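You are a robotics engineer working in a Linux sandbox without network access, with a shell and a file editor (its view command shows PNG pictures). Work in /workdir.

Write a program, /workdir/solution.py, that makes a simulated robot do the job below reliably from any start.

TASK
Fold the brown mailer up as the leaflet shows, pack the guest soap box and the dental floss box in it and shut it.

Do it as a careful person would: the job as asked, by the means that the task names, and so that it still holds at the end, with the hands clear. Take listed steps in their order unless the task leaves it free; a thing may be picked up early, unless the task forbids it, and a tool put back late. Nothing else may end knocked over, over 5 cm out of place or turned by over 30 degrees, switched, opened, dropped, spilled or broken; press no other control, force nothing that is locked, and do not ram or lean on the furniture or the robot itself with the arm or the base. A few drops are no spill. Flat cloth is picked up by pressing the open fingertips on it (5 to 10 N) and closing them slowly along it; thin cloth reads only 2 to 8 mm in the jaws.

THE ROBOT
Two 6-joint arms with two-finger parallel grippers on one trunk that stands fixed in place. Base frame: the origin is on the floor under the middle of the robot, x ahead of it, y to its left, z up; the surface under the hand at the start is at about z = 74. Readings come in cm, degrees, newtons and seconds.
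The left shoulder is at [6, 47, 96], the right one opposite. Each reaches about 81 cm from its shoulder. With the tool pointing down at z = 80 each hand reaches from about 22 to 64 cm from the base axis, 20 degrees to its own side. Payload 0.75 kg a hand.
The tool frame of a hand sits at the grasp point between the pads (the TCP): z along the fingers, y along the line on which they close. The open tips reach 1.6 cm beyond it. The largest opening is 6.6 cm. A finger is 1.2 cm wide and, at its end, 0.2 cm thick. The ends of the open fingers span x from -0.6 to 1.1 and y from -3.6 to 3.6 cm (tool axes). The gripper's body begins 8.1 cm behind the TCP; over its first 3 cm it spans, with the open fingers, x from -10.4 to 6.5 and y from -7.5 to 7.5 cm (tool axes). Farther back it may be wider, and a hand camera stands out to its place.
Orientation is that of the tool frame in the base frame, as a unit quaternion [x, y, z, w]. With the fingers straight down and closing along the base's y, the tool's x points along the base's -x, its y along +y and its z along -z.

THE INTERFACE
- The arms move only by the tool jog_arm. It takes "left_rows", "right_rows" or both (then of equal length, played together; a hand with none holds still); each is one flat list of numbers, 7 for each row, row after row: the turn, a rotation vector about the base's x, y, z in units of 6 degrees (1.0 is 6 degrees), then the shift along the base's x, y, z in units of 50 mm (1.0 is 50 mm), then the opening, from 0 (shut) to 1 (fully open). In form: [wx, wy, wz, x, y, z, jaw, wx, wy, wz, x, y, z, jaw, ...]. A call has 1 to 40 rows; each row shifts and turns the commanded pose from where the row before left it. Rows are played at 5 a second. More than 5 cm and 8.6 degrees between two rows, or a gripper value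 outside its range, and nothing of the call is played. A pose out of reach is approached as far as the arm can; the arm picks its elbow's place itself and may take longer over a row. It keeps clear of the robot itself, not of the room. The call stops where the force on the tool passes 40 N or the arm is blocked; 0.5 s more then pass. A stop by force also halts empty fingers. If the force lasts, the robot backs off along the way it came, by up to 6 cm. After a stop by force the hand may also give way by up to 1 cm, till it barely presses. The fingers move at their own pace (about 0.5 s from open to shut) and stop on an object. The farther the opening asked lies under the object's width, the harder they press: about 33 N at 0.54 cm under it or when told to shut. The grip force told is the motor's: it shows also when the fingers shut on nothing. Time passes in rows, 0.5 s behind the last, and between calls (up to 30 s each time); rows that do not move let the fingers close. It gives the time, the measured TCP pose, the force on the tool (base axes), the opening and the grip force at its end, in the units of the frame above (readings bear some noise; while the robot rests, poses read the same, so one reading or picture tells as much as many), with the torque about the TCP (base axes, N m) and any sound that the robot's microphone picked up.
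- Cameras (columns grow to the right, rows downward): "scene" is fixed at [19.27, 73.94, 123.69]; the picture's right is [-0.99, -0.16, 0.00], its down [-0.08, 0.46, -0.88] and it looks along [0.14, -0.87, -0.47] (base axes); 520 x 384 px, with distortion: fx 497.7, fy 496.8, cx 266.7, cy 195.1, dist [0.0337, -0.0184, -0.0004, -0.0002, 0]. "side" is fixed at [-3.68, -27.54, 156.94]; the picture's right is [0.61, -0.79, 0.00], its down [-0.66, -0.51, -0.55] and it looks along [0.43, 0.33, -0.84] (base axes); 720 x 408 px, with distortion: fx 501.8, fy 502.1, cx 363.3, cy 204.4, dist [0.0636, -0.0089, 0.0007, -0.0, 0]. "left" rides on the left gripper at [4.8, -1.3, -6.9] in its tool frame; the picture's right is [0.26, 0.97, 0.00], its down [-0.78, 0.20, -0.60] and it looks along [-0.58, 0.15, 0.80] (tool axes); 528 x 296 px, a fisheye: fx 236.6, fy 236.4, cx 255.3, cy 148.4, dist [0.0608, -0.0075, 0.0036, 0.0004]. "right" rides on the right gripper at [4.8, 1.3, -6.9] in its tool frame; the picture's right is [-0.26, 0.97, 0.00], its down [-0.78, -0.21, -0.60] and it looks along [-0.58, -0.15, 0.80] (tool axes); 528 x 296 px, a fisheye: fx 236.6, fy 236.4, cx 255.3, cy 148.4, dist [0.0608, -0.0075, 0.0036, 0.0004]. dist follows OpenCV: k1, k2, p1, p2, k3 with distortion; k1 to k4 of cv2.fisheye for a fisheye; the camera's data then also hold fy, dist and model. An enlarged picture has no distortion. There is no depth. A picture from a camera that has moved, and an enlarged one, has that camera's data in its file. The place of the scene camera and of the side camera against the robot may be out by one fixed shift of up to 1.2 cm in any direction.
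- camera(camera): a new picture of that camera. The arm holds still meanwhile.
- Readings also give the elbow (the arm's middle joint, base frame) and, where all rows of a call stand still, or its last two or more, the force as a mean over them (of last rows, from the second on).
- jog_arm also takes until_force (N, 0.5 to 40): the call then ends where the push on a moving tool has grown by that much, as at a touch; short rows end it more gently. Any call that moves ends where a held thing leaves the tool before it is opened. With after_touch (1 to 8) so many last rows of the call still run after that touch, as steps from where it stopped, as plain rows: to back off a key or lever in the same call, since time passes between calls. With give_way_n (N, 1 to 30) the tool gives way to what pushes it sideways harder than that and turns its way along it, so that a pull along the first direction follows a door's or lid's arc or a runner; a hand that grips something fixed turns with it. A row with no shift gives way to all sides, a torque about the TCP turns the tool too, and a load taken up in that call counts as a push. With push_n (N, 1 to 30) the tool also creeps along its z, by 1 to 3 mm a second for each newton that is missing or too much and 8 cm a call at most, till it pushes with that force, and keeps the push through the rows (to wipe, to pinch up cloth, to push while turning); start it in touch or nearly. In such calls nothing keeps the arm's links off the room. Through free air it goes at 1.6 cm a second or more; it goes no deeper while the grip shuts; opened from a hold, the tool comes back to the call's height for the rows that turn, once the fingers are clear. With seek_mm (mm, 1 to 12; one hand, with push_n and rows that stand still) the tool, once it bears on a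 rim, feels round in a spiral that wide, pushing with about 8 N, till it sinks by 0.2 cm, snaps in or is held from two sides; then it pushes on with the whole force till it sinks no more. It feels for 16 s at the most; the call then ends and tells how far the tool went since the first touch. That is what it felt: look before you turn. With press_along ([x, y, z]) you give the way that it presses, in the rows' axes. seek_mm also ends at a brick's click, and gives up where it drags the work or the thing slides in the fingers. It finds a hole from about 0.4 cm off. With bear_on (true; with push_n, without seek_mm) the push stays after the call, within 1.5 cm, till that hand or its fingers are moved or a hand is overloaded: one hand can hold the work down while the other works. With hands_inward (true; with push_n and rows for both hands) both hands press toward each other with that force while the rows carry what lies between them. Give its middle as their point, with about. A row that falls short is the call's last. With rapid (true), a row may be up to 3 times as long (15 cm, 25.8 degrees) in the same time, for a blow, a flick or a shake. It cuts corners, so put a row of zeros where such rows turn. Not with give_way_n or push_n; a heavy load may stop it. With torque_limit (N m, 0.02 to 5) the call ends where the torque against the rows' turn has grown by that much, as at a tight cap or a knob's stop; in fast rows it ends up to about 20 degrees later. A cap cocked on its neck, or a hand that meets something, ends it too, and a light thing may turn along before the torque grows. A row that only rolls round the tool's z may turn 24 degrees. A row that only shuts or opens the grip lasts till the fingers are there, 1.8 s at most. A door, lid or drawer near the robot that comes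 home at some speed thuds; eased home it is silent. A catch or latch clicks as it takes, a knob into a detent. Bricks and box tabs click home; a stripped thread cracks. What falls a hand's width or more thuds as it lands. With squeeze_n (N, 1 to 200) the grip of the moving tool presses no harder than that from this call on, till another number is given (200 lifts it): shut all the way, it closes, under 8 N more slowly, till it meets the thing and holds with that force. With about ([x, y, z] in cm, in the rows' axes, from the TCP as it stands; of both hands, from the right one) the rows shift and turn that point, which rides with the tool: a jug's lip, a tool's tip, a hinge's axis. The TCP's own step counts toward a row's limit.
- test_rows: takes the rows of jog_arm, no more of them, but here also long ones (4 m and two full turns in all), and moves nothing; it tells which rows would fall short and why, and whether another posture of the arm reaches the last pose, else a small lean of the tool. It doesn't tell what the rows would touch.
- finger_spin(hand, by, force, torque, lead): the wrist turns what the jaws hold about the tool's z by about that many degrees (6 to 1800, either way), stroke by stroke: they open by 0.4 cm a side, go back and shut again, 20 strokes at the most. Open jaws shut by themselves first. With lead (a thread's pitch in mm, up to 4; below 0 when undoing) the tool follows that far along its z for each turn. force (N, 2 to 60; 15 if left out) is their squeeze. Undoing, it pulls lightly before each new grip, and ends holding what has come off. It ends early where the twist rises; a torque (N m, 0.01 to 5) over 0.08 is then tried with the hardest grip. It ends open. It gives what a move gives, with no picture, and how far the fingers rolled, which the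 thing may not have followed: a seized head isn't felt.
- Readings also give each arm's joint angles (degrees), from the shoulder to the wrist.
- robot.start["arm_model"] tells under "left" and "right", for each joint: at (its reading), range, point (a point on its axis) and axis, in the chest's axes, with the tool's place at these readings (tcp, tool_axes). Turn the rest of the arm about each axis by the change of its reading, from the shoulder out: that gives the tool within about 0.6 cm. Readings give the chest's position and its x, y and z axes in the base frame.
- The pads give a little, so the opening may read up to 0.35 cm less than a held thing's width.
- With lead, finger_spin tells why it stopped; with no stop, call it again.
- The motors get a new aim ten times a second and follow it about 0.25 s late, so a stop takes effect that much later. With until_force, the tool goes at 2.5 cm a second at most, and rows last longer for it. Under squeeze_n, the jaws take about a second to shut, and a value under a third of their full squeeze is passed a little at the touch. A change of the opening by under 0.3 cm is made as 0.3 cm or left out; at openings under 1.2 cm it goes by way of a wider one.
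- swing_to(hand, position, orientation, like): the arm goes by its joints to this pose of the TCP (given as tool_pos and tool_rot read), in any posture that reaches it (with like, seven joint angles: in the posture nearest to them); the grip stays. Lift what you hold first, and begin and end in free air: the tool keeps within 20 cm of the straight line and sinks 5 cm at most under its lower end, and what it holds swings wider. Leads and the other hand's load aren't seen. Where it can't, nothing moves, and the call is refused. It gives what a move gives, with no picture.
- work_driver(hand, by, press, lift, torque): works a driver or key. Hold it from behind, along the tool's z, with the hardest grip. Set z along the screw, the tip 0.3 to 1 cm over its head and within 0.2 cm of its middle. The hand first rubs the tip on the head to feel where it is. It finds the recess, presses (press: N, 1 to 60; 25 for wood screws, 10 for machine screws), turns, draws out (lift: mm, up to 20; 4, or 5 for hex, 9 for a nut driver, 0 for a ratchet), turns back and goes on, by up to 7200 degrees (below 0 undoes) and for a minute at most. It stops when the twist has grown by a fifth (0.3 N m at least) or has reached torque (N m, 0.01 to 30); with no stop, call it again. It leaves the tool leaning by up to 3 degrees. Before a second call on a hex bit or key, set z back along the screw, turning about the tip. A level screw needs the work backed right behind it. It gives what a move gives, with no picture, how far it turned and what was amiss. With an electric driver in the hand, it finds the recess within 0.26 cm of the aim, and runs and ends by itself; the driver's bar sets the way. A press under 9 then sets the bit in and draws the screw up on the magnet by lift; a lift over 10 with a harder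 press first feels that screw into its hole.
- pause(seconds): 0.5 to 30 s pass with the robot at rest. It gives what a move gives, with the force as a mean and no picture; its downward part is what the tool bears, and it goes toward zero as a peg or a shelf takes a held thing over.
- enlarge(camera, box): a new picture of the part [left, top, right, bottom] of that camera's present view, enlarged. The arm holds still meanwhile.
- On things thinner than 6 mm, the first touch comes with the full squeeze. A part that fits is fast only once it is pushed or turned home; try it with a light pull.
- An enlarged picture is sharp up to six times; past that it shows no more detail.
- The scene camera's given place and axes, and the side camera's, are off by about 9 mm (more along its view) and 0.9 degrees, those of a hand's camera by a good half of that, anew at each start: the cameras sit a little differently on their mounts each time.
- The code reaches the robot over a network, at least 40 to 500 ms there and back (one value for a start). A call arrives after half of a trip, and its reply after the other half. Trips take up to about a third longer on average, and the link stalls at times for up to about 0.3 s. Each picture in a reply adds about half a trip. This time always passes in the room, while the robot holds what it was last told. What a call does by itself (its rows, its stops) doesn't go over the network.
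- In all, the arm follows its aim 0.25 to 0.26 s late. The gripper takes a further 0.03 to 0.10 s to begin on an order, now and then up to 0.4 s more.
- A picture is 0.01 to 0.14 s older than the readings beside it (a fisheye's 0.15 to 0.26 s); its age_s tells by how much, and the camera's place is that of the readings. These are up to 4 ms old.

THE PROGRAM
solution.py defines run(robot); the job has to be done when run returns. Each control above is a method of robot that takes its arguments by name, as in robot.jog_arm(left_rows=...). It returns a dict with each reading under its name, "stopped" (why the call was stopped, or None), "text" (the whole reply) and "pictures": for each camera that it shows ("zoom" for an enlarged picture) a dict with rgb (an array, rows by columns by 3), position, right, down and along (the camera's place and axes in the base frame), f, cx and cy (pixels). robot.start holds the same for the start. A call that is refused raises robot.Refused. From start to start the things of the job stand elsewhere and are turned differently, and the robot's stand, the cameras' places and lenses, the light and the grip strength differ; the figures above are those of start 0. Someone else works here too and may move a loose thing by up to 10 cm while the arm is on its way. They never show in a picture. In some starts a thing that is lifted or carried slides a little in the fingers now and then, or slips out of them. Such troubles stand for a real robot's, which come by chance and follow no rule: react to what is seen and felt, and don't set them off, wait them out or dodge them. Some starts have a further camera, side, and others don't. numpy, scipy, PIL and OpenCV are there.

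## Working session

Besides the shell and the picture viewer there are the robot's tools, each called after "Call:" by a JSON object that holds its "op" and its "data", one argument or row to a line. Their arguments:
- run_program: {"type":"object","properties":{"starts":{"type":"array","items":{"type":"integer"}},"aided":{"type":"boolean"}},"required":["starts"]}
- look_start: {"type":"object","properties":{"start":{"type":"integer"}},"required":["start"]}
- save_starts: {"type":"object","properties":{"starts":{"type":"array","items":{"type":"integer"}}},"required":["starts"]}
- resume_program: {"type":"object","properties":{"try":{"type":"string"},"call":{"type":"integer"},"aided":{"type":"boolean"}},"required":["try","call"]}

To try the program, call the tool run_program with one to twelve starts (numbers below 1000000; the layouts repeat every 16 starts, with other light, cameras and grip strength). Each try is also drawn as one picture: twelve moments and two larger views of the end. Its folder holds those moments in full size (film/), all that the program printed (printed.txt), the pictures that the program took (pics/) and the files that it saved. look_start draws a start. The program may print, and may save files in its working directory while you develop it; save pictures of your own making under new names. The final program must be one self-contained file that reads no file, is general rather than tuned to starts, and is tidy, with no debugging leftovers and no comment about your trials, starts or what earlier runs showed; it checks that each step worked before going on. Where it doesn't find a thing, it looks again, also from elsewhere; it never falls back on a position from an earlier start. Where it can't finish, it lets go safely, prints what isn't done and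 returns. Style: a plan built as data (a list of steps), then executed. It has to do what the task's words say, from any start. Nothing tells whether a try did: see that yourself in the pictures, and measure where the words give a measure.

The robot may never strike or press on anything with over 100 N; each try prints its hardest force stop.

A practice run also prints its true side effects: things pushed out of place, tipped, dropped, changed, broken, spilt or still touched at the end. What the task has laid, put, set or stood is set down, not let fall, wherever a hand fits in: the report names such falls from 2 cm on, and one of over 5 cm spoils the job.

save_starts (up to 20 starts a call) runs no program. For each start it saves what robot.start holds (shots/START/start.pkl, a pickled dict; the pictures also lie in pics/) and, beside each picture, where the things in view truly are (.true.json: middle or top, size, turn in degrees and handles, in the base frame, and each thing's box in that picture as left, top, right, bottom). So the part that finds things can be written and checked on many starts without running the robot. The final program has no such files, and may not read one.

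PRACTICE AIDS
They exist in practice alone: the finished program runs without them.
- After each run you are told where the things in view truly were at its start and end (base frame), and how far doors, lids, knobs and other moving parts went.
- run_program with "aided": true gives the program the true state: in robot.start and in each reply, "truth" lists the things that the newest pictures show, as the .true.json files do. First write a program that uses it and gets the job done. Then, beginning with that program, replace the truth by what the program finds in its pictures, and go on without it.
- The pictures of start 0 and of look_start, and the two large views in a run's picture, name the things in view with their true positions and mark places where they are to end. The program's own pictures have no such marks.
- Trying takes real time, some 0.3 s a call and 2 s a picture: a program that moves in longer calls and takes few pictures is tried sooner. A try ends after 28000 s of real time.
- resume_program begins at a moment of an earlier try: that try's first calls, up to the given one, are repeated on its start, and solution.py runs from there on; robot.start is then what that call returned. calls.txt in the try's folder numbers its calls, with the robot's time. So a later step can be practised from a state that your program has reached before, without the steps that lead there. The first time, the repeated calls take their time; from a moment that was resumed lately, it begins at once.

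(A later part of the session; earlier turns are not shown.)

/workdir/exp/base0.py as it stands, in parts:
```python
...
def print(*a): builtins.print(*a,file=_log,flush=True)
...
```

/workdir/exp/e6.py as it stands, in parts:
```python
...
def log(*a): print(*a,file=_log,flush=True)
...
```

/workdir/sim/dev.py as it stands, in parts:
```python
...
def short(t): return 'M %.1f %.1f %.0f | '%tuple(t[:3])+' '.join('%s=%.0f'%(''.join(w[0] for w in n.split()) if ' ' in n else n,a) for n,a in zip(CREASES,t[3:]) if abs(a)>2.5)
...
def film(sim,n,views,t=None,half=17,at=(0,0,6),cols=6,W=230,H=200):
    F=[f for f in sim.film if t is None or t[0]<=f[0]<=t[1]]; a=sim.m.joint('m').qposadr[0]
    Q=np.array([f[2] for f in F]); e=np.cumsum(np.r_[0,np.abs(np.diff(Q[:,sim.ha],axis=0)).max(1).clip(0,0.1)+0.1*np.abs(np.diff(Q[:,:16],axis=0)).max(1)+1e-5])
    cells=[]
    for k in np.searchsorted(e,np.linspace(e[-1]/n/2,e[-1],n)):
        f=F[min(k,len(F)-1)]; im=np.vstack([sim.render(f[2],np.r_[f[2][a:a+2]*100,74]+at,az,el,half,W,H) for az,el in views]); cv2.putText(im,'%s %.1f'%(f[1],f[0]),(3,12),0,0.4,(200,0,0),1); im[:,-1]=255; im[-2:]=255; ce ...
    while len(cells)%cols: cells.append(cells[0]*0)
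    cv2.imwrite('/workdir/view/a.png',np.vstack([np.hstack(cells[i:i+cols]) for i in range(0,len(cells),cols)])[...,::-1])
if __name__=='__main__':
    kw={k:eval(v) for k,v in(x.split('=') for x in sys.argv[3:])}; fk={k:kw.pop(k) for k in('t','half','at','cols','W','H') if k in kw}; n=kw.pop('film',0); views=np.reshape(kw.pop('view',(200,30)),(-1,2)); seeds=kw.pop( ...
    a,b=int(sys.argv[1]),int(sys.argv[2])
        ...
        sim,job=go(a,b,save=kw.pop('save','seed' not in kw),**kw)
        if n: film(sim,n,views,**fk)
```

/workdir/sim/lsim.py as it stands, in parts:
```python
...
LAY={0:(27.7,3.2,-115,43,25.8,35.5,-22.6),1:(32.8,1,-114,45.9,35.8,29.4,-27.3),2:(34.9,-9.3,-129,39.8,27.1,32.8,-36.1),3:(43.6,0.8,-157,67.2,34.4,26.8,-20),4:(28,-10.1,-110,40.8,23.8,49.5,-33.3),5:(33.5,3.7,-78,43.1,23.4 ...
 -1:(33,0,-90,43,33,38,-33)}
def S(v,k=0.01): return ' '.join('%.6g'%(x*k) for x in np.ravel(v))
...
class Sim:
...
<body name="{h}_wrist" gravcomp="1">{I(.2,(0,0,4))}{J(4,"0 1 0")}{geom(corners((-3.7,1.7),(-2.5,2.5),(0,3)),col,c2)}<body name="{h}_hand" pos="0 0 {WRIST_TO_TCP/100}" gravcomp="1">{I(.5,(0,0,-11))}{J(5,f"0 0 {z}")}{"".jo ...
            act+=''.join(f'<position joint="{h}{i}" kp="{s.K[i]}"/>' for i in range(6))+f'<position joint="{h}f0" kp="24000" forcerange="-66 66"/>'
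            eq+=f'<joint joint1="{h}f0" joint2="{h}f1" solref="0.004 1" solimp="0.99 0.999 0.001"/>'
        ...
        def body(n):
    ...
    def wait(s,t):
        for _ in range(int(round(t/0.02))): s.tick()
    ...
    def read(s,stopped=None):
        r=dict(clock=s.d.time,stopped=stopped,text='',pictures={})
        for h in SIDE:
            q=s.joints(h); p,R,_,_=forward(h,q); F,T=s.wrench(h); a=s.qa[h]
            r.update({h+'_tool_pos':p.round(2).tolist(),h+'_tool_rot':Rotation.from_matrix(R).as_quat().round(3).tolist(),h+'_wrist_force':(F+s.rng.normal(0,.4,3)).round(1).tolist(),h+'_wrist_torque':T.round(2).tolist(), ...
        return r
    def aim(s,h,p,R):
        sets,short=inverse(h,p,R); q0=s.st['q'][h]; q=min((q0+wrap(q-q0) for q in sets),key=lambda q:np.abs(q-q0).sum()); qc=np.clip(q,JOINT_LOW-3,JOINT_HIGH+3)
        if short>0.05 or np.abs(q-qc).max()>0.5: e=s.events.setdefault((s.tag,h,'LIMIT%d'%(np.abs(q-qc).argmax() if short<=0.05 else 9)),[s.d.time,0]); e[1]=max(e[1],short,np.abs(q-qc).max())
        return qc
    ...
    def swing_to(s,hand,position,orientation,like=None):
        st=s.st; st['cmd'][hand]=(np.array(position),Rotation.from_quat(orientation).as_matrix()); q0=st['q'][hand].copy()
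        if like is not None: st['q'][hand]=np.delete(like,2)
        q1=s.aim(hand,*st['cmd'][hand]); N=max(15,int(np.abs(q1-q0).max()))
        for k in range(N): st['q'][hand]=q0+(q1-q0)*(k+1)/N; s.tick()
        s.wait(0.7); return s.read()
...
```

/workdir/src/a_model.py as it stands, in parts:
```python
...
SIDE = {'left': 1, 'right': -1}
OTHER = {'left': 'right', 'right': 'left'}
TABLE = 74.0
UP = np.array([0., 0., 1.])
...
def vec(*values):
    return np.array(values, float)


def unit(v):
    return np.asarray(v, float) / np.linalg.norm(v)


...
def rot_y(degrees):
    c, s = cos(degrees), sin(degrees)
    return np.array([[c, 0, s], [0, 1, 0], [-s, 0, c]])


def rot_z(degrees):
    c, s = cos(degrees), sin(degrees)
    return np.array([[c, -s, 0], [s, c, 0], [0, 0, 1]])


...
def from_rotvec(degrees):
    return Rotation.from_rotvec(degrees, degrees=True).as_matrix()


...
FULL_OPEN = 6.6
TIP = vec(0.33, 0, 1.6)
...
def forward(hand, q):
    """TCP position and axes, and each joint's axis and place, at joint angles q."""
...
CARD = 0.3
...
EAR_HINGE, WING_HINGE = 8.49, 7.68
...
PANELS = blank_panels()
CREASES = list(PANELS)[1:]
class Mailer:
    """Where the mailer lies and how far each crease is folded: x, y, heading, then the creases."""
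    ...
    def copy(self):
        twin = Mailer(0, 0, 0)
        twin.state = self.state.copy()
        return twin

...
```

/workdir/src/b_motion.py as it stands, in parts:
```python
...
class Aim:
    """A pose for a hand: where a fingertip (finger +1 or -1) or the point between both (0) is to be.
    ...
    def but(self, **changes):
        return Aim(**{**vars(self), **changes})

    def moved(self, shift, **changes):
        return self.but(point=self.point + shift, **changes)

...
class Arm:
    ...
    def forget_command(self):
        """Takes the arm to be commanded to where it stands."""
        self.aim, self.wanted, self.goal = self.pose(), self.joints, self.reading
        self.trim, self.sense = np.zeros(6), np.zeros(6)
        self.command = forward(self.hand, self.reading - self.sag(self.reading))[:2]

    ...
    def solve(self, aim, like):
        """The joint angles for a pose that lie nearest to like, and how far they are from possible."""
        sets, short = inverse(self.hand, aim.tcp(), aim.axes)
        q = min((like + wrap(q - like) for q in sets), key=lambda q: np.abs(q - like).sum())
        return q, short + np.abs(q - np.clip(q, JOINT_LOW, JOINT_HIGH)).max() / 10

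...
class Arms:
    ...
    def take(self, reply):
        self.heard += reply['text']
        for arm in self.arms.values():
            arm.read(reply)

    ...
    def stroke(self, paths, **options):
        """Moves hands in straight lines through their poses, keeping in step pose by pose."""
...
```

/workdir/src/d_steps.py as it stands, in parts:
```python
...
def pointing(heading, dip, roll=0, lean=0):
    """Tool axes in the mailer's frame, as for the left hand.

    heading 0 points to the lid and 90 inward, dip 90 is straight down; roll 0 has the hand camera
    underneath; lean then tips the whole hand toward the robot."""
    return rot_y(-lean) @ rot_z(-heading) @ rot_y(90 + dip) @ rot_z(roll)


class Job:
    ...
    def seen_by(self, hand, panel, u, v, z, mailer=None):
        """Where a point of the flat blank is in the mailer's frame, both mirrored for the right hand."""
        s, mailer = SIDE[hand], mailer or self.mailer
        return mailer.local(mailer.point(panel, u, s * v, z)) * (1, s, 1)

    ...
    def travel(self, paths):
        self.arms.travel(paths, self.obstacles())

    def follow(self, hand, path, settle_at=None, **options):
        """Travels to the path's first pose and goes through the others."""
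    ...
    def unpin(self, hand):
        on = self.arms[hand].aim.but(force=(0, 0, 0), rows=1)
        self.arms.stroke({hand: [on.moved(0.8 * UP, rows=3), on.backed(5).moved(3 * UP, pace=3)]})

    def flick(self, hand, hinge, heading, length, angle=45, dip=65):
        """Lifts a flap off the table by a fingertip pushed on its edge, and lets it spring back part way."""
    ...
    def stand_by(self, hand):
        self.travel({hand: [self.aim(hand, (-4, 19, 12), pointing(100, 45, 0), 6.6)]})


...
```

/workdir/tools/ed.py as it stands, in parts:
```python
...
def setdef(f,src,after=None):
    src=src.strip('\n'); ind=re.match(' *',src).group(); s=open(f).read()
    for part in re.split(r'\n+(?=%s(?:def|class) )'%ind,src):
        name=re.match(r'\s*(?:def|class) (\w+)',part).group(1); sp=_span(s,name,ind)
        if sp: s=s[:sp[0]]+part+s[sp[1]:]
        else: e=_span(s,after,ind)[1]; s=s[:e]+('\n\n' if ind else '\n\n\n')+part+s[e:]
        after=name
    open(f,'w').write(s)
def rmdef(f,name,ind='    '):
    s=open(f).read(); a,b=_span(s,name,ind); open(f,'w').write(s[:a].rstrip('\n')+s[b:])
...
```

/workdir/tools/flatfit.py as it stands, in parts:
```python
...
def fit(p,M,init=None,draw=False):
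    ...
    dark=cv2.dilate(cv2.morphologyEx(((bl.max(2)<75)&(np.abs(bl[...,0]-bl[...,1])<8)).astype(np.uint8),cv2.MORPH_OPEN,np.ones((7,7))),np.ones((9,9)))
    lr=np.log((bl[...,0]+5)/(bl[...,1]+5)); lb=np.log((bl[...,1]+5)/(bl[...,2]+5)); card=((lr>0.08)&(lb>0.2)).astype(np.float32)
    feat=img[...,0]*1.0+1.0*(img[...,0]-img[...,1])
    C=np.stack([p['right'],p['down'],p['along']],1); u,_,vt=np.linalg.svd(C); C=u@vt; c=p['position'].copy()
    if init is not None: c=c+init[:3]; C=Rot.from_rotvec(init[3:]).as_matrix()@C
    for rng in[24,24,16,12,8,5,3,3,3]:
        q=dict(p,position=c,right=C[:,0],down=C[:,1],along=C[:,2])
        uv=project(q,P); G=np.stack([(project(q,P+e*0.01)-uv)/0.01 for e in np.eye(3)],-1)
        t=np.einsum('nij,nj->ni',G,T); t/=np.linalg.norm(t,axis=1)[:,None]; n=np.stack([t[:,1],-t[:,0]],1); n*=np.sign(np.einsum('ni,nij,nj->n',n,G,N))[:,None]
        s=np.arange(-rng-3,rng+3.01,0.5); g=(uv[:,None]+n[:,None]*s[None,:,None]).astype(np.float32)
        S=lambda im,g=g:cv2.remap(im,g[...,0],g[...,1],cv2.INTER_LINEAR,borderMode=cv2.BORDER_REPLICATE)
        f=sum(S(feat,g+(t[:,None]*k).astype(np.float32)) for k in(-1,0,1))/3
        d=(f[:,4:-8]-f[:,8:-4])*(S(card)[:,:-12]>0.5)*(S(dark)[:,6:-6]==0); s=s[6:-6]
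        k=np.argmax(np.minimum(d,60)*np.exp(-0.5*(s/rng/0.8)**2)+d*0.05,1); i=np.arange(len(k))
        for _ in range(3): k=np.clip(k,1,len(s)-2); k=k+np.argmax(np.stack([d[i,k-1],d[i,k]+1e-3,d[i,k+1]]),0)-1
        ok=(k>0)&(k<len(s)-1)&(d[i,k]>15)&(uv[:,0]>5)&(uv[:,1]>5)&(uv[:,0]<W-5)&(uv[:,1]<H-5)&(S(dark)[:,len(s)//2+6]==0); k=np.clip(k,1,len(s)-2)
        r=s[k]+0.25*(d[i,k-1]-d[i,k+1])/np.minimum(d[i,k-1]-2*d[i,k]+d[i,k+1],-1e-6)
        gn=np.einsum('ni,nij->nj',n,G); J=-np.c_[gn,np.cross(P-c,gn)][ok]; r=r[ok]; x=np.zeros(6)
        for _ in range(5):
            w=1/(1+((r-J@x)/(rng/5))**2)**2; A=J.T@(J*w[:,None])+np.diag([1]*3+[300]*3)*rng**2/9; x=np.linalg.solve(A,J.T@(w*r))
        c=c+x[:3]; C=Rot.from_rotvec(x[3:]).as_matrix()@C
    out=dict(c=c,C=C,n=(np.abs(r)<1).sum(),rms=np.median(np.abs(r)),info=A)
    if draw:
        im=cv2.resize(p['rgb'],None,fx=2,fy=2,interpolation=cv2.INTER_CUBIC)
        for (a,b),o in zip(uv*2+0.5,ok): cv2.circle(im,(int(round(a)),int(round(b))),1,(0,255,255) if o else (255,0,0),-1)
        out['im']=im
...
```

View /workdir/view/a.png

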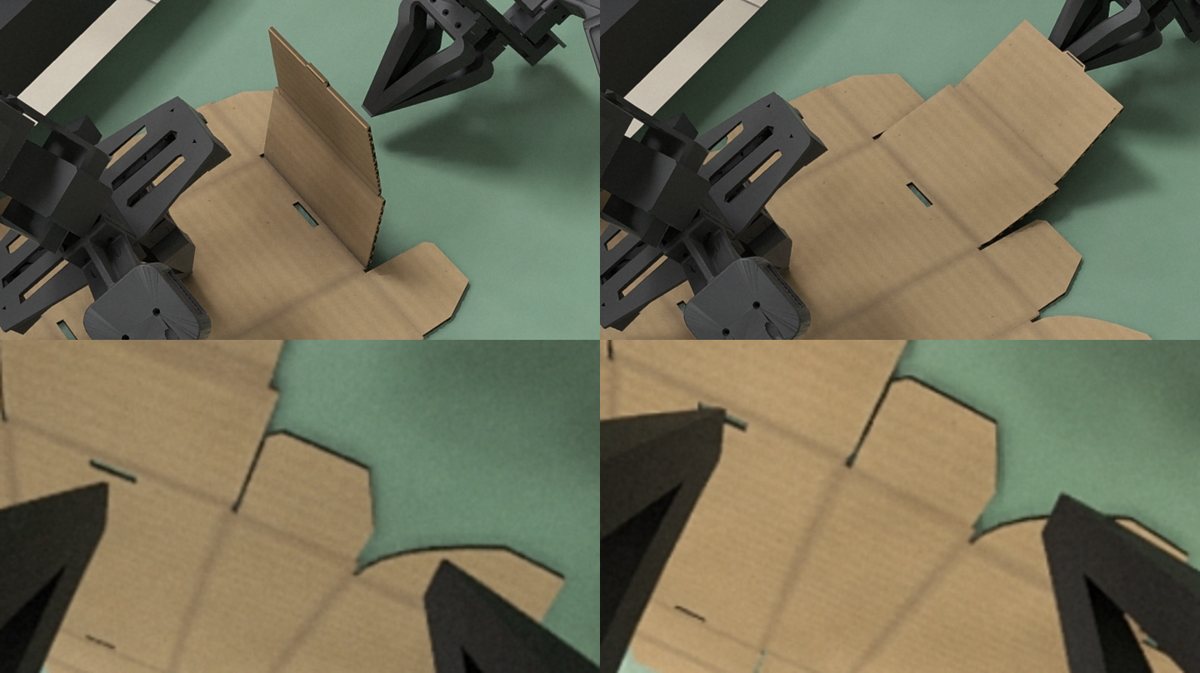

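```bash
cd /workdir && cat > src/c_vision.py <<'EOF'


# ---------------------------------------------------------------- seeing

CALIBRATION_DOUBT = np.tile(np.r_[[1.5] * 6, [0.4] * 3, [0.5] * 3], 2)     # per hand: joints, camera place, turn
VIEW_DOUBT = np.r_[[0.06] * 3, [0.2] * 3]
CLEAR_SIGHT = vec(-0.72, 0, 0.69)                                          # tool axes: over the fingertips


def depth_inside(outline, points):
    """How far points lie inside a convex outline (below 0 outside)."""
    sides = np.roll(outline, -1, 0) - outline
    normals = np.c_[sides[:, 1], -sides[:, 0]] / np.linalg.norm(sides, axis=1)[:, None]
    return ((outline * normals).sum(1) - points[..., :2] @ normals.T).min(-1)


def blank_edges(gap=0.5):
    """Points along the blank's cut edges: place, outward normal and panel number."""
    found = []
    for number, panel in enumerate(PANELS.values()):
        for a, b in zip(panel['outline'], np.roll(panel['outline'], -1, 0)):
            length, along = np.linalg.norm(b - a), unit(b - a)
            count, out = max(1, int((length - 0.2) / gap)), vec(along[1], -along[0])
            for k in range(count):
                u, v = place = a + along * (length / 2 + (k - (count - 1) / 2) * gap)
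                free = all(depth_inside(p['outline'], place + 0.05 * out) < 0 for p in PANELS.values())
                tab, notch = abs(u) < 1.2 and abs(v) > 20, u < -10 and abs(v) < 1.4
                if free and not tab and not notch:
                    found.append((u, v, *out, number))
    for s in (1, -1):
        found += [(u, s * v, 0, s * out, 0) for u in (-0.6, -0.2, 0.2, 0.6) for v, out in ((8, 1), (8.44, -1))]
        found += [(out * 1.07, s * 8.22, -out, 0, 0) for out in (1, -1)]
    found = np.array(found)
    return np.c_[found[:, :2], np.full(len(found), CARD / 2)], np.c_[found[:, 2:4], 0 * found[:, 0]], \
        found[:, 4].astype(int)


def carried_by(crease, panel):
    return panel is not None and (panel == crease or carried_by(crease, PANELS[panel]['parent']))


EDGE_PLACE, EDGE_OUT, EDGE_PANEL = blank_edges()
EDGE_CARRIED = np.array([[carried_by(crease, panel) for crease in CREASES] for panel in PANELS])[EDGE_PANEL]


def sample(image, pixels):
    pixels = pixels.astype(np.float32).reshape(len(pixels), -1, 2)
    return cv2.remap(image, pixels[..., 0], pixels[..., 1], cv2.INTER_LINEAR, borderMode=cv2.BORDER_CONSTANT)


def ramp(values, low, high):
    return np.clip((values - low) / (high - low), 0, 1)


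class View:
    """A picture, where it was taken from, and what its colours say."""

    def __init__(self, picture, hand=None, reading=None):
        self.picture, self.hand, self.reading = picture, hand, reading
        self.place = vec(*picture['position'])
        left, _, right = np.linalg.svd(np.stack([picture[key] for key in ('right', 'down', 'along')], 1))
        self.axes = left @ right
        self.nudge = np.zeros(6)
        if hand:
            tcp, tool = forward(hand, reading)[:2]
            self.mount = ((self.place - tcp) @ tool, tool.T @ self.axes)
        red, green, blue = np.moveaxis(cv2.GaussianBlur(picture['rgb'].astype(np.float32), (0, 0), 0.8) + 4, 2, 0)
        self.warmth, self.yellowness, self.light = np.log(red / green), np.log(green / blue), np.log(red + 15)
        self.card = ramp(self.warmth, -0.08, 0.1) * ramp(self.warmth + self.yellowness, 0.22, 0.38) \
            * ramp(self.yellowness, 0.1, 0.2)
        self.table = (self.warmth < -0.05) & (self.yellowness > 0.07)
        grey = cv2.blur(np.abs(red - green) + np.abs(green - blue), (3, 3)) < 0.22 * green + 2
        robot = cv2.morphologyEx((grey & (green < 95)).astype(np.uint8), cv2.MORPH_OPEN, np.ones((7, 7)))
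        self.open = cv2.erode(1 - robot, np.ones((7, 7)), borderValue=0).astype(np.float32)

    def locate(self, calibration):
        """Places a hand's camera by the arm's joint offsets and the camera's own."""
        tcp, self.tool, self.joint_axes, self.joint_places = forward(self.hand, self.reading + calibration[:6])
        own = calibration[6:] + self.nudge
        self.place = tcp + self.tool @ (self.mount[0] + own[:3])
        self.axes = self.tool @ from_rotvec(own[3:]) @ self.mount[1]

    def project(self, points):
        picture = self.picture
        x, y, z = np.moveaxis((points - self.place) @ self.axes, -1, 0)
        if picture.get('model') == 'fisheye':
            radius = np.hypot(x, y) + 1e-9
            angle = np.arctan2(radius, z)
            scale = angle * np.polyval([*picture['dist'][::-1], 1], angle ** 2) / radius
        else:
            z = np.maximum(z, 0.01)
            k1, k2 = picture.get('dist', (0, 0))[:2]
            scale = np.polyval([k2, k1, 1], np.minimum((x * x + y * y) / z ** 2, 1.5)) / z
        return np.stack([picture['f'] * x * scale + picture['cx'],
                         picture.get('fy', picture['f']) * y * scale + picture['cy']], -1)


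class Edges:
    """The mailer's cut edges as one view should show them."""

    def __init__(self, view, frames):
        axes, shifts = (np.array(part) for part in zip(*frames.values()))
        own = axes[EDGE_PANEL]
        middle = np.einsum('nij,nj->ni', own, EDGE_PLACE) + shifts[EDGE_PANEL]
        out = np.einsum('nij,nj->ni', own, EDGE_OUT)
        face = own[:, :, 2] * np.sign(((view.place - middle) * own[:, :, 2]).sum(1))[:, None]
        points = middle + face * CARD / 2
        distance = np.linalg.norm(points - view.place, axis=1)
        rays = (points - view.place) / distance[:, None]
        hidden, backed = np.zeros((2, len(points)), bool)
        for number, panel in enumerate(PANELS.values()):
            eye, local = (view.place - shifts[number]) @ axes[number], rays @ axes[number]
            reach = (CARD / 2 - eye[2]) / (local[:, 2] + 1e-9)
            within = depth_inside(panel['outline'], eye + local * reach[:, None])
            met = (within > -0.25) & (reach > 0) & (EDGE_PANEL != number)
            hidden |= met & (reach < distance - 0.1)
            backed |= met
        pixels = view.project(points)
        self.index = np.nonzero(~hidden & (sample(view.open, pixels)[:, 0] > 0.5) & ((rays * face).sum(1) < -0.12))[0]
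        self.points, self.pixels, self.backed, out, face = (
            part[self.index] for part in (points, pixels, backed, out, face))
        slopes = np.stack([(view.project(self.points + 0.01 * e) - self.pixels) / 0.01 for e in np.eye(3)], -1)
        along = np.einsum('nij,nj->ni', slopes, np.cross(out, face))
        self.along = along / np.linalg.norm(along, axis=1)[:, None]
        across = self.along[:, ::-1] * (1, -1)
        self.across = across * np.sign(np.einsum('ni,nij,nj->n', across, slopes, out))[:, None]
        self.pull = np.einsum('ni,nij->nj', self.across, slopes)
        self.cut_shows = -(self.pull * face).sum(1) * CARD > 0.8
        self.view, self.frames = view, frames

    def strength(self, reach):
        """How much each place across each edge looks like that edge, in steps of a pixel."""
        steps = np.arange(-reach - 5, reach + 6)
        pixels = self.pixels[:, None] + self.across[:, None] * steps[None, :, None]
        light, card, free = (sum(sample(image, pixels + k * self.along[:, None]) for k in (-1.5, 0, 1.5)) / 3
                             for image in (self.view.light, self.view.card, self.view.open))

        def at(values, offset):
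            return values[:, 5 + offset:len(steps) - 5 + offset]

        darker = (at(light, -1) - at(light, 1)) / 0.25
        shade = np.where(self.cut_shows[:, None], np.maximum(darker, 0), np.abs(darker) * 0.7)
        colour = np.maximum(at(card, -1) - at(card, 1), 0) * 1.5
        outline = np.where(self.backed[:, None], 1, 1 - 0.75 * at(card, 5))
        return (shade + colour) * outline * at(card, -3) * np.minimum(at(free, -2), at(free, 2))

    def misfit(self, doubt):
        """How many pixels farther out each edge is seen, looking as far as its doubt asks, and how clearly."""
        reach = int(min(2.5 * doubt.max(), 45)) + 2
        strength, steps = self.strength(reach), np.arange(-reach, reach + 1)
        before, here, after = strength[:, :-2], strength[:, 1:-1], strength[:, 2:]
        liking = np.tanh(here) * (here >= before) * (here > after) * (here > 0.35) \
            * np.exp(-0.5 * (steps[1:-1] / (1.5 * doubt[:, None])) ** 2)
        best = (np.arange(len(here)), liking.argmax(1))
        bend = np.minimum(before[best] - 2 * here[best] + after[best], -1e-6)
        return steps[1:-1][best[1]] + 0.5 * (before[best] - after[best]) / bend * (liking[best] > 0), \
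            np.tanh(here[best]) * (liking[best] > 0.05)

    def swing(self, axes, places):
        """Pixels that each edge moves outward per degree about each of some axes."""
        return np.radians(np.cross(self.points, self.pull) @ axes.T - self.pull @ np.cross(axes, places).T)

    def by_mailer(self):
        axes = np.array([UP] + [self.frames[name][0] @ PANELS[name]['axis'] for name in CREASES])
        places = np.array([own @ PANELS[name]['pivot'] + shift for name, (own, shift) in self.frames.items()])
        swing = self.swing(axes, places)
        return np.c_[self.pull[:, :2], swing[:, 0], swing[:, 1:] * EDGE_CARRIED[self.index]]

    def by_calibration(self):
        view = self.view
        return -np.c_[self.swing(view.joint_axes, view.joint_places), self.pull @ view.tool,
                      self.swing(view.tool.T, np.tile(view.place, (3, 1)))]


def hand_slice(hand, first=0):
    return slice(first, first + 12) if hand == 'left' else slice(first + 12, first + 24)


def fit_mailer(views, guess, doubt, calibration, calibration_doubt=1e-3):
    """Fits the mailer (and the calibration, if in doubt) to the edges in some views.

    Returns the mailer, the calibration, and the share of the edges that are seen where they should be."""
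    size = len(guess.state)
    prior = np.r_[guess.state, calibration, np.zeros(6 * len(views))]
    spread = np.r_[doubt, np.broadcast_to(calibration_doubt, 24), np.tile(VIEW_DOUBT, len(views))]
    values, mailer = prior.copy(), guess.copy()
    for width in (1, 1, 0.7, 0.5, 0.35, 0.25, 0.15, 0.08, 0.04, 0.02):
        normal, pull, agree = np.diag(spread ** -2.), (prior - values) / spread ** 2, []
        mailer.state = values[:size].copy()
        frames, seen = mailer.frames(), []
        for k, view in enumerate(views):
            own = slice(size + 24 + 6 * k, size + 30 + 6 * k)
            view.nudge = values[own].copy()
            view.locate(values[hand_slice(view.hand, size)])
            edges = Edges(view, frames)
            if len(edges.index):
                slopes = np.zeros((len(edges.index), len(values)))
                slopes[:, :size] = edges.by_mailer()
                slopes[:, hand_slice(view.hand, size)] = edges.by_calibration()
                slopes[:, own] = slopes[:, hand_slice(view.hand, size)][:, 6:]
                leeway = np.minimum(width * np.linalg.norm(slopes * spread, axis=1), 18) + 1
                seen.append((slopes, leeway, *edges.misfit(leeway)))
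        if not seen:
            return guess, calibration, 0.0
        slopes, leeway, misfit, clear = map(np.concatenate, zip(*seen))
        step = np.zeros(len(values))
        for scale in (2, 1.2, 0.8, 0.8):
            weights = clear / (0.4 * leeway + 0.6) ** 2 / (1 + ((misfit - slopes @ step) / (scale * leeway)) ** 2) ** 2
            step = np.linalg.solve(normal + slopes.T @ (slopes * weights[:, None]), pull + slopes.T @ (weights * misfit))
        values += step
    mailer.state = values[:size].copy()
    return mailer, values[size:size + 24], np.mean((clear > 0) & (np.abs(misfit) < 1.5))


def table_grid(gap):
    """Points on the table's top in front of the robot, as rows of equal x."""
    x, y = np.meshgrid(np.arange(0, 95, gap), np.arange(-70, 70, gap), indexing='ij')
    return np.stack([x, y, np.full(x.shape, TABLE + CARD)], -1)


def search_blank(views):
    """The place of the flat blank that best explains where the views show card, and how well (up to 1)."""
    grid = table_grid(1.0)
    votes = np.array([[sample(image, view.project(grid)) for image in ((2 * view.card - 1) * view.open, view.open)]
                      for view in views]).sum(0)
    evidence = cv2.copyMakeBorder(votes[0] / np.maximum(votes[1], 1), 32, 32, 32, 32, cv2.BORDER_CONSTANT)
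    best = (-1, None)
    for heading in range(-180, 180, 4):
        shape = np.zeros((65, 65), np.float32)
        for panel in PANELS.values():
            outline = panel['outline'] @ rot_z(heading)[:2, :2].T + 32
            cv2.fillConvexPoly(shape, np.round(outline[:, ::-1] * 16).astype(np.int32), 1, shift=4)
        pattern = 2 * shape - cv2.dilate(shape, np.ones((7, 7)))
        _, score, _, (column, row) = cv2.minMaxLoc(cv2.matchTemplate(evidence, pattern, cv2.TM_CCORR))
        if score / np.abs(pattern).sum() > best[0]:
            best = (score / np.abs(pattern).sum(), Mailer(*grid[row, column, :2], heading))
    return best[::-1]


def doubts(place=0.5, heading=2.0, creases=2.0, special=None):
    doubt = np.r_[place, place, heading, np.full(len(CREASES), creases)]
    for crease, degrees in (special or {}).items():
        doubt[3 + CREASES.index(crease)] = degrees
    return doubt


class Eyes:
    """The hand cameras, and what has been learnt about them and the arms."""

    def __init__(self, robot, arms):
        self.robot, self.arms = robot, arms
        self.calibration = np.zeros(24)

    def view(self, hand):
        view = View(self.robot.camera(camera=hand)['pictures'][hand], hand, self.arms[hand].reading)
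        view.locate(self.calibration[hand_slice(hand)])
        return view

    def calibrate(self, views, guess):
        mailer, self.calibration, share = fit_mailer(views, guess, doubts(1.5, 4, 0.01), np.zeros(24), CALIBRATION_DOUBT)
        for hand in SIDE:
            self.arms[hand].correct(self.calibration[hand_slice(hand)][:6])
        return mailer, share
EOF
tools/e <<'EOF'
setdef(B,'''
    def correct(self, offsets):
        """Takes new joint offsets, without moving."""
        self.wanted = self.wanted + offsets - self.offsets
        self.offsets = offsets
        position, tool = forward(self.hand, self.wanted)[:2]
        self.aim = Aim(position + tool @ TIP, tool, self.aim.opening)
''',after='forget_command')
setdef(B,'''
    def anchor(self, hand):
        """Rows only add to the commanded pose; this sets it outright, where the hand is."""
        arm = self[hand]
        arm.forget_command()
        self.take(self.robot.swing_to(hand=hand, position=arm.command[0].tolist(),
                                      orientation=Rotation.from_matrix(arm.command[1]).as_quat().tolist(),
                                      like=np.insert(arm.reading, 2, 0).tolist()))
''',after='wait')
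sub(B,"        self.command = (self.command[0], rot_y(180))\n","")
rmdef(D,'flick_wing'); rmdef(D,'lift_lid')
setdef(D,'''
    def sight(self, hand, axes, target, distance, mailer=None):
        """The pose from which a hand's camera sees a place in the mailer's frame over its fingertips."""
        camera = vec(*target) - axes @ CLEAR_SIGHT * distance
        return self.aim(hand, camera + axes @ (TIP - (4.8, -1.3, -6.9)), axes, FULL_OPEN, mailer=mailer)

    def views_from(self, axes, target, distance, mailer=None):
        self.travel({hand: [self.sight(hand, axes, target, distance, mailer)] for hand in SIDE})
        self.arms.wait(0.5)
        return [self.eyes.view(hand) for hand in SIDE]

    def survey(self):
        for hand in SIDE:
            self.arms.anchor(hand)
        first = [View(picture) for picture in self.arms.robot.start['pictures'].values()]
        self.mailer = Mailer(34, 0, 0)
        views = self.views_from(pointing(90, 90), (2, 0, 0), 40)
        self.mailer, match = search_blank(first + views)
        x, y, _ = self.mailer.at(4, 0, 0)
        middle = Mailer(np.clip(x, 34, 42), np.clip(y, -7, 7), 0)
        for axes, target, distance in [(pointing(90, 72, 65), (-3, 6, 0), 21), (pointing(90, 88), (0, 7, 0), 19),
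                                       (pointing(100, 55, -20), (2, 0, 5), 22), (pointing(100, 50, -90), (9, 5, 0), 22),
                                       (pointing(90, 75, -70), (5, 7, 0), 22), (pointing(30, 75, -50), (4, 12, 0), 22)]:
            views += self.views_from(axes, target, distance, middle)
        self.mailer, share = self.eyes.calibrate(views, self.mailer)

    def flick_ear(self, hand):
        self.pin(OTHER[hand], 7.5, 2, dip=65)
        self.flick(hand, (7.5, EAR_HINGE), 90, 4.71, angle=55)
        self.unpin(OTHER[hand])

    def twist_ear(self, hand):
        self.pin(OTHER[hand], -3.4, 7.2, dip=37, force=20)
        ear, shape = hand + ' back ear', self.mailer.copy()

        def at(back, bend, opening, radius=2.2, **more):
            shape['back'], shape[ear] = back, bend
            point = self.seen_by(hand, ear, 8, EAR_HINGE + radius, 0, shape)
            point[2] = max(point[2], 0.5)
            return self.aim(hand, point, pointing(90, 46, -90, back), opening, 1, **more)

        path = [at(0, 0, 5, 6.5).moved(2.5 * UP), at(0, 0, 5, 6), at(0, 0, 5, 3.2), at(0, 30, 4, pace=0.6),
                at(0, 42, 0, rows=4), at(0, 42, 0, rows=2)]
        path += [at(back, 42, 0) for back in (20, 40, 58)]
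        self.follow(hand, path, 1)
        self.arms.wait(3)
        self.arms.stroke({hand: [at(40, 42, 0), at(26, 42, 0), at(26, 20, 5, rows=3), at(26, 20, 5).backed(5)]})
''',after='flick')
sub(D,"force=(0, 0, 0), **more):\n        \"\"\"A pose given","force=(0, 0, 0), mailer=None, **more):\n        \"\"\"A pose given")
sub(D,"s, frame = SIDE[hand], self.mailer.axes","mailer = mailer or self.mailer\n        s, frame = SIDE[hand], mailer.axes")
sub(D,"Aim(self.mailer.at(*mirror","Aim(mailer.at(*mirror")
sub(D,"self.pin(hand, -0.5, 2, dip=70, roll=60, lean=15)","self.pin(hand, 0.3, 2.5, dip=70, roll=60, lean=12)")
setdef(D,'''
    def roll_side(self, hand):
        shape = self.mailer.copy()

        def at(outer, roll, swing, opening=0.0, radius=3.6, **more):
            shape[hand + ' outer'], shape[hand + ' top'], shape[hand + ' inner'] = outer, roll * 0.52, roll * 0.48
            point = self.seen_by(hand, hand + ' inner', -0.5, 15.31 + radius, 0, shape)
            point[2] = max(point[2], 0.8)
            axes = pointing(90, 44 + 46 * min(1, 1.3 * swing), 90 * swing, 14 * np.clip(2 * swing - 0.6, 0, 1))
            return self.aim(hand, point, axes, opening, 1, **{'pace': 1, **more})

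        path = [at(0, 0, 0, radius=7.5).moved(3 * UP), at(0, 0, 0, radius=7), at(0, 0, 0, radius=4.4),
                at(10, 28, 0), at(35, 35, 0), at(55, 45, 0.1), at(72, 52, 0.3), at(84, 60, 0.6)]
        finish = [at(86, 62, 1), at(86, 62, 1, 6.6, rows=3), at(90, 90, 1, 6.6),
                  at(90, 110, 1, 6.6), at(90, 130, 1, 6), at(90, 150, 1, 4.5)]
        pinch = self.aim(hand, (-0.5, 8.5, 2), pointing(90, 90, 90, 14), 3.5)
        finish += [pinch, pinch.but(opening=0.3, rows=6), pinch.but(opening=0.3, rows=4)]
        self.travel({hand: path + finish})
        self.arms.stroke({hand: path[1:]})
        self.unpin(OTHER[hand])
        self.stand_by(OTHER[hand])
        self.arms.stroke({hand: finish})
        self.arms.stroke({hand: [pinch.but(rows=3), pinch.backed(7)]})
''')
sub(D,"('flick_wing', 'left'), ('lift_lid', 'left')","('flick_ear', 'left'), ('twist_ear', 'left')")
EOF
sed -i 's/-1:(33,0,-90,43,33,38,-33)/-1:(33,0,-90,46,38,44,-38)/' sim/lsim.py
export OMP_NUM_THREADS=1; python3 sim/dev.py 0 2;  python3 sim/dev.py 3 13 | tail -3; python3 sim/dev.py 14 18 film=18 view=170,35 half=17 at=0,0,6
```

```text
0 ('flick_ear', 'left') t=21 M 33.0 0.1 -0 | 
     max  
     back/Rf 9N@7
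1 ('twist_ear', 'left') t=44 M 33.0 0.2 -0 | 
     max  
     bottom/Rf 13N@26
2 ('raise_back', 'left') t=70 M 33.0 0.1 -0 | 
     max  
     bottom/Rf 12N@44; L front ear/Lf 8N@54
13 ('fold_ear', 'left', 'back') t=182 M 37.9 0.2 -1 | front=80 back=3 lid=-3 tuck=-3 lfe=83 lt=3 rfe=83
     max  
     bottom/Rf 23N@179; L_hand/world 107N@181; STOP/stopped in row 4 (L hand): th 40N@181; L back ear/Lf 3N@181
14 ('flick_side', 'left') t=192 M 37.9 0.1 -1 | front=81 back=4 lid=-5 lfe=83 lt=10 li=10 rfe=82
     max  lt=20 li=19
     L_hand/world 2N@182; L back ear/Lf 1N@182; bottom/Rf 8N@182; Lf/world 13N@187; L inner/Lf 6N@188
15 ('roll_side', 'left') t=216 M 37.8 -1.6 2 | front=80 back=4 lid=-5 lbe=3 lfe=81 lo=36 lt=50 li=48 rfe=82
     max  lfe=92 lo=70 lt=96 li=92
     bottom/Rf 5N@192; L inner/Lf 31N@197; L front ear/Lf 22N@211
16 ('pin_middle', 'left') t=222 M 37.8 -1.7 2 | front=81 back=4 lid=-5 lfe=81 lo=29 lt=57 li=56 rfe=82
     max  
     L inner/L_hand 0N@219; bottom/Lf 24N@221
17 ('flick_side', 'right') t=233 M 37.8 -1.7 2 | front=81 back=4 lid=-5 lfe=82 lo=29 lt=57 li=56 rfe=82 rt=5 ri=21
     max  ri=39
     L inner/L_hand 1N@222; bottom/Lf 21N@222; Rf/world 38N@228; R inner/Rf 9N@229
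18 ('roll_side', 'right') t=256 M 37.4 -1.7 3 | front=81 back=4 lid=-5 lfe=82 lo=37 lt=49 li=47 rfe=83 ro=34 rt=26 ri=25
     max  li=56 ro=66 rt=49 ri=45
     L inner/L_hand 0N@233; bottom/Lf 14N@233; R inner/Rf 1N@238; R front ear/Rf 1N@253
```

View /workdir/view/a.png

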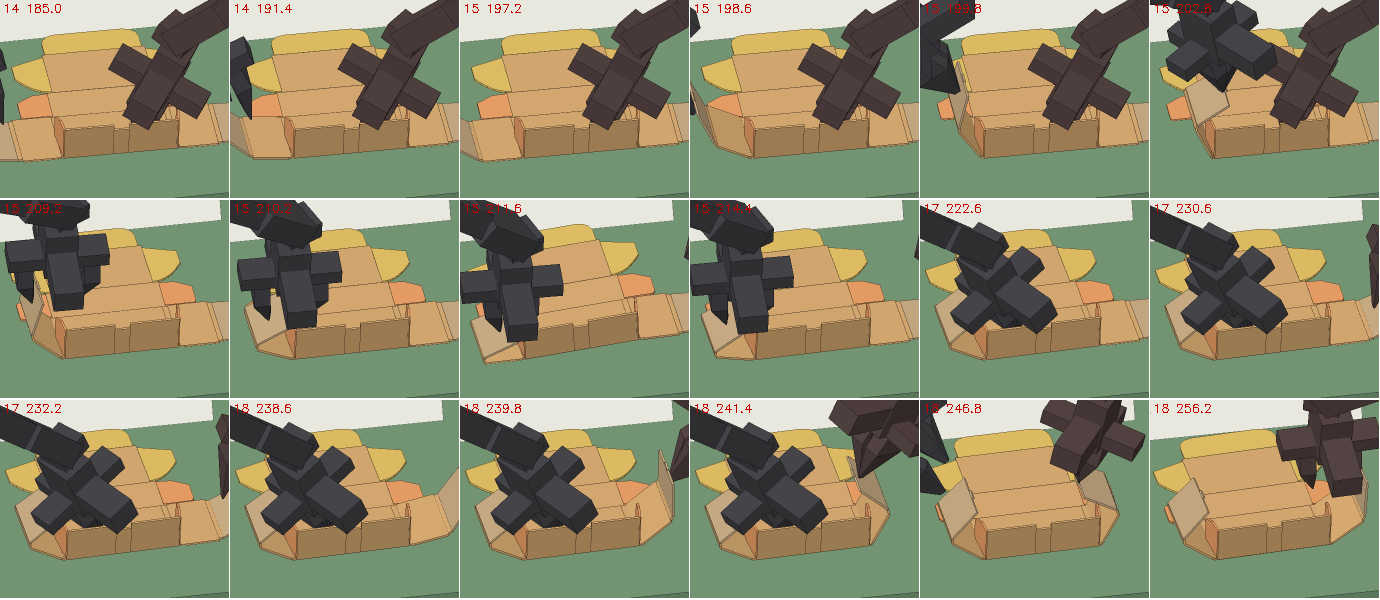

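```bash
cd /workdir && tools/e <<'EOF'
sub('sim/dev.py',"if __name__=='__main__':","""def trace(sim,h,t0,t1,every=1):
    d=mujoco.MjData(sim.m); last=None
    for t,tag,q in [f for f in sim.film if t0<=f[0]<=t1][::every]:
        if last is not None and np.abs(q-last).max()<2e-3: continue
        last=q; d.qpos[:]=q; mujoco.mj_kinematics(sim.m,d); b=d.body('bottom'); B=b.xmat.reshape(3,3); yaw=np.degrees(np.arctan2(B[1,0],B[0,0]))
        T=[((d.body(h+'_finger%d'%i).xpos*100+d.body(h+'_hand').xmat.reshape(3,3)@TIP-np.r_[b.xpos[:2]*100,74])@rot_z(yaw)) for i in(0,1)]
        print('%.1f'%t,*['(%.2f %.2f %.2f)'%tuple(x) for x in T[:1+(np.linalg.norm(T[0]-T[1])>.2)]],short(np.r_[b.xpos[:2]*100,yaw,np.degrees(q[sim.ha])*(np.abs(q[sim.ha]-sim.film[0][2][sim.ha])>.05)]),'tilt %.0f'%np.degrees(np.arccos(min(1,B[2,2]))) if B[2,2]<.9995 else '')
if __name__=='__main__':""")
sub('sim/dev.py',"seeds=kw.pop('seeds',None)","seeds=kw.pop('seeds',None); tr=kw.pop('tr',None)")
sub('sim/dev.py',"        if n: film","        if tr: trace(sim,['right','left'][tr[0]],*tr[1:])\n        if n: film")
EOF
export OMP_NUM_THREADS=1; python3 sim/dev.py 0 0 tr=1,11,20
```

```text
0 ('flick_ear', 'left') t=21 M 33.0 0.1 -0 | 
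     max  
     back/Rf 9N@7
11.0 (7.73 13.94 1.94) (7.67 9.41 4.06) M 33.1 0.1 0 |  
11.2 (7.58 13.91 0.71) (7.52 9.38 2.81) M 33.1 0.1 0 |  
11.4 (7.59 13.88 0.49) (7.52 9.34 2.58) M 33.1 0.1 0 |  
12.0 (7.56 13.85 0.49) (7.53 9.31 2.59) M 33.1 0.1 0 |  
12.2 (7.42 13.89 0.47) (7.45 9.34 2.54) M 33.1 0.1 0 |  
13.0 (7.59 13.61 0.96) (7.54 9.10 3.11) M 33.1 0.1 0 |  
13.2 (7.60 13.62 1.03) (7.54 9.11 3.20) M 33.1 0.1 0 |  
13.8 (7.66 13.55 1.06) (7.59 9.06 3.26) M 33.1 0.1 0 |  
14.0 (7.65 13.61 0.82) (7.57 9.12 3.01) M 33.1 0.1 0 |  
14.2 (7.42 13.72 0.35) (7.35 9.20 2.48) M 33.1 0.1 0 |  
14.4 (7.45 13.66 0.21) (7.37 9.13 2.34) M 33.1 0.1 0 |  
14.6 (7.62 13.30 0.37) (7.54 8.79 2.52) M 33.1 0.1 0 |  
14.8 (7.70 12.90 0.47) (7.62 8.39 2.63) M 33.1 0.1 0 |  
15.0 (7.58 12.61 0.52) (7.49 8.10 2.68) M 33.1 0.1 0 |  
15.2 (7.51 12.41 0.55) (7.41 7.91 2.73) M 33.1 0.1 0 |  
15.4 (7.61 12.24 0.65) (7.52 7.74 2.82) M 33.1 0.1 0 |  
15.6 (7.59 12.28 0.82) (7.50 7.77 2.96) M 33.1 0.1 0 |  
15.8 (7.72 12.14 1.41) (7.63 7.64 3.58) M 33.1 0.1 0 |  
16.0 (7.76 12.09 1.81) (7.65 7.59 3.99) M 33.1 0.1 0 |  
16.2 (7.59 12.20 1.79) (7.52 7.69 3.95) M 33.1 0.1 0 |  
16.4 (7.66 12.14 2.07) (7.57 7.63 4.25) M 33.1 0.1 0 |  
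16.6 (7.63 11.97 2.36) (7.55 7.48 4.55) M 33.1 0.1 0 |  
16.8 (7.46 11.91 2.46) (7.38 7.41 4.63) M 33.1 0.1 0 |  
17.0 (7.53 11.81 2.73) (7.47 7.30 4.88) M 33.1 0.1 0 |  
17.2 (7.52 11.68 2.99) (7.45 7.17 5.13) M 33.1 0.1 0 |  
17.4 (7.42 11.62 3.18) (7.32 7.10 5.31) M 33.1 0.1 0 |  
17.6 (7.44 11.42 3.45) (7.34 6.89 5.58) M 33.1 0.1 0 |  
17.8 (7.34 11.30 3.55) (7.27 6.78 5.68) M 33.1 0.1 0 |  
18.0 (7.32 11.14 3.74) (7.26 6.62 5.87) M 33.1 0.1 0 |  
18.2 (7.30 10.92 3.87) (7.24 6.40 5.99) M 33.1 0.1 0 |  
18.4 (7.43 10.94 4.23) (7.38 6.41 6.35) M 33.1 0.1 0 |  
18.6 (7.61 11.96 4.63) (7.56 7.43 6.76) M 33.1 0.1 0 |  
18.8 (7.75 12.61 4.86) (7.69 8.09 7.00) M 33.1 0.1 0 |  
19.0 (7.73 12.63 4.87) (7.67 8.11 7.01) M 33.1 0.1 0 |  
19.6 (7.73 12.63 4.87) (7.67 8.11 7.01) M 33.1 0.1 0 |  
19.8 (7.79 12.68 4.87) (7.73 8.16 7.01) M 33.0 0.1 -0 |  
20.0 (7.80 12.69 4.87) (7.74 8.17 7.01) M 33.0 0.1 -0 |  
```

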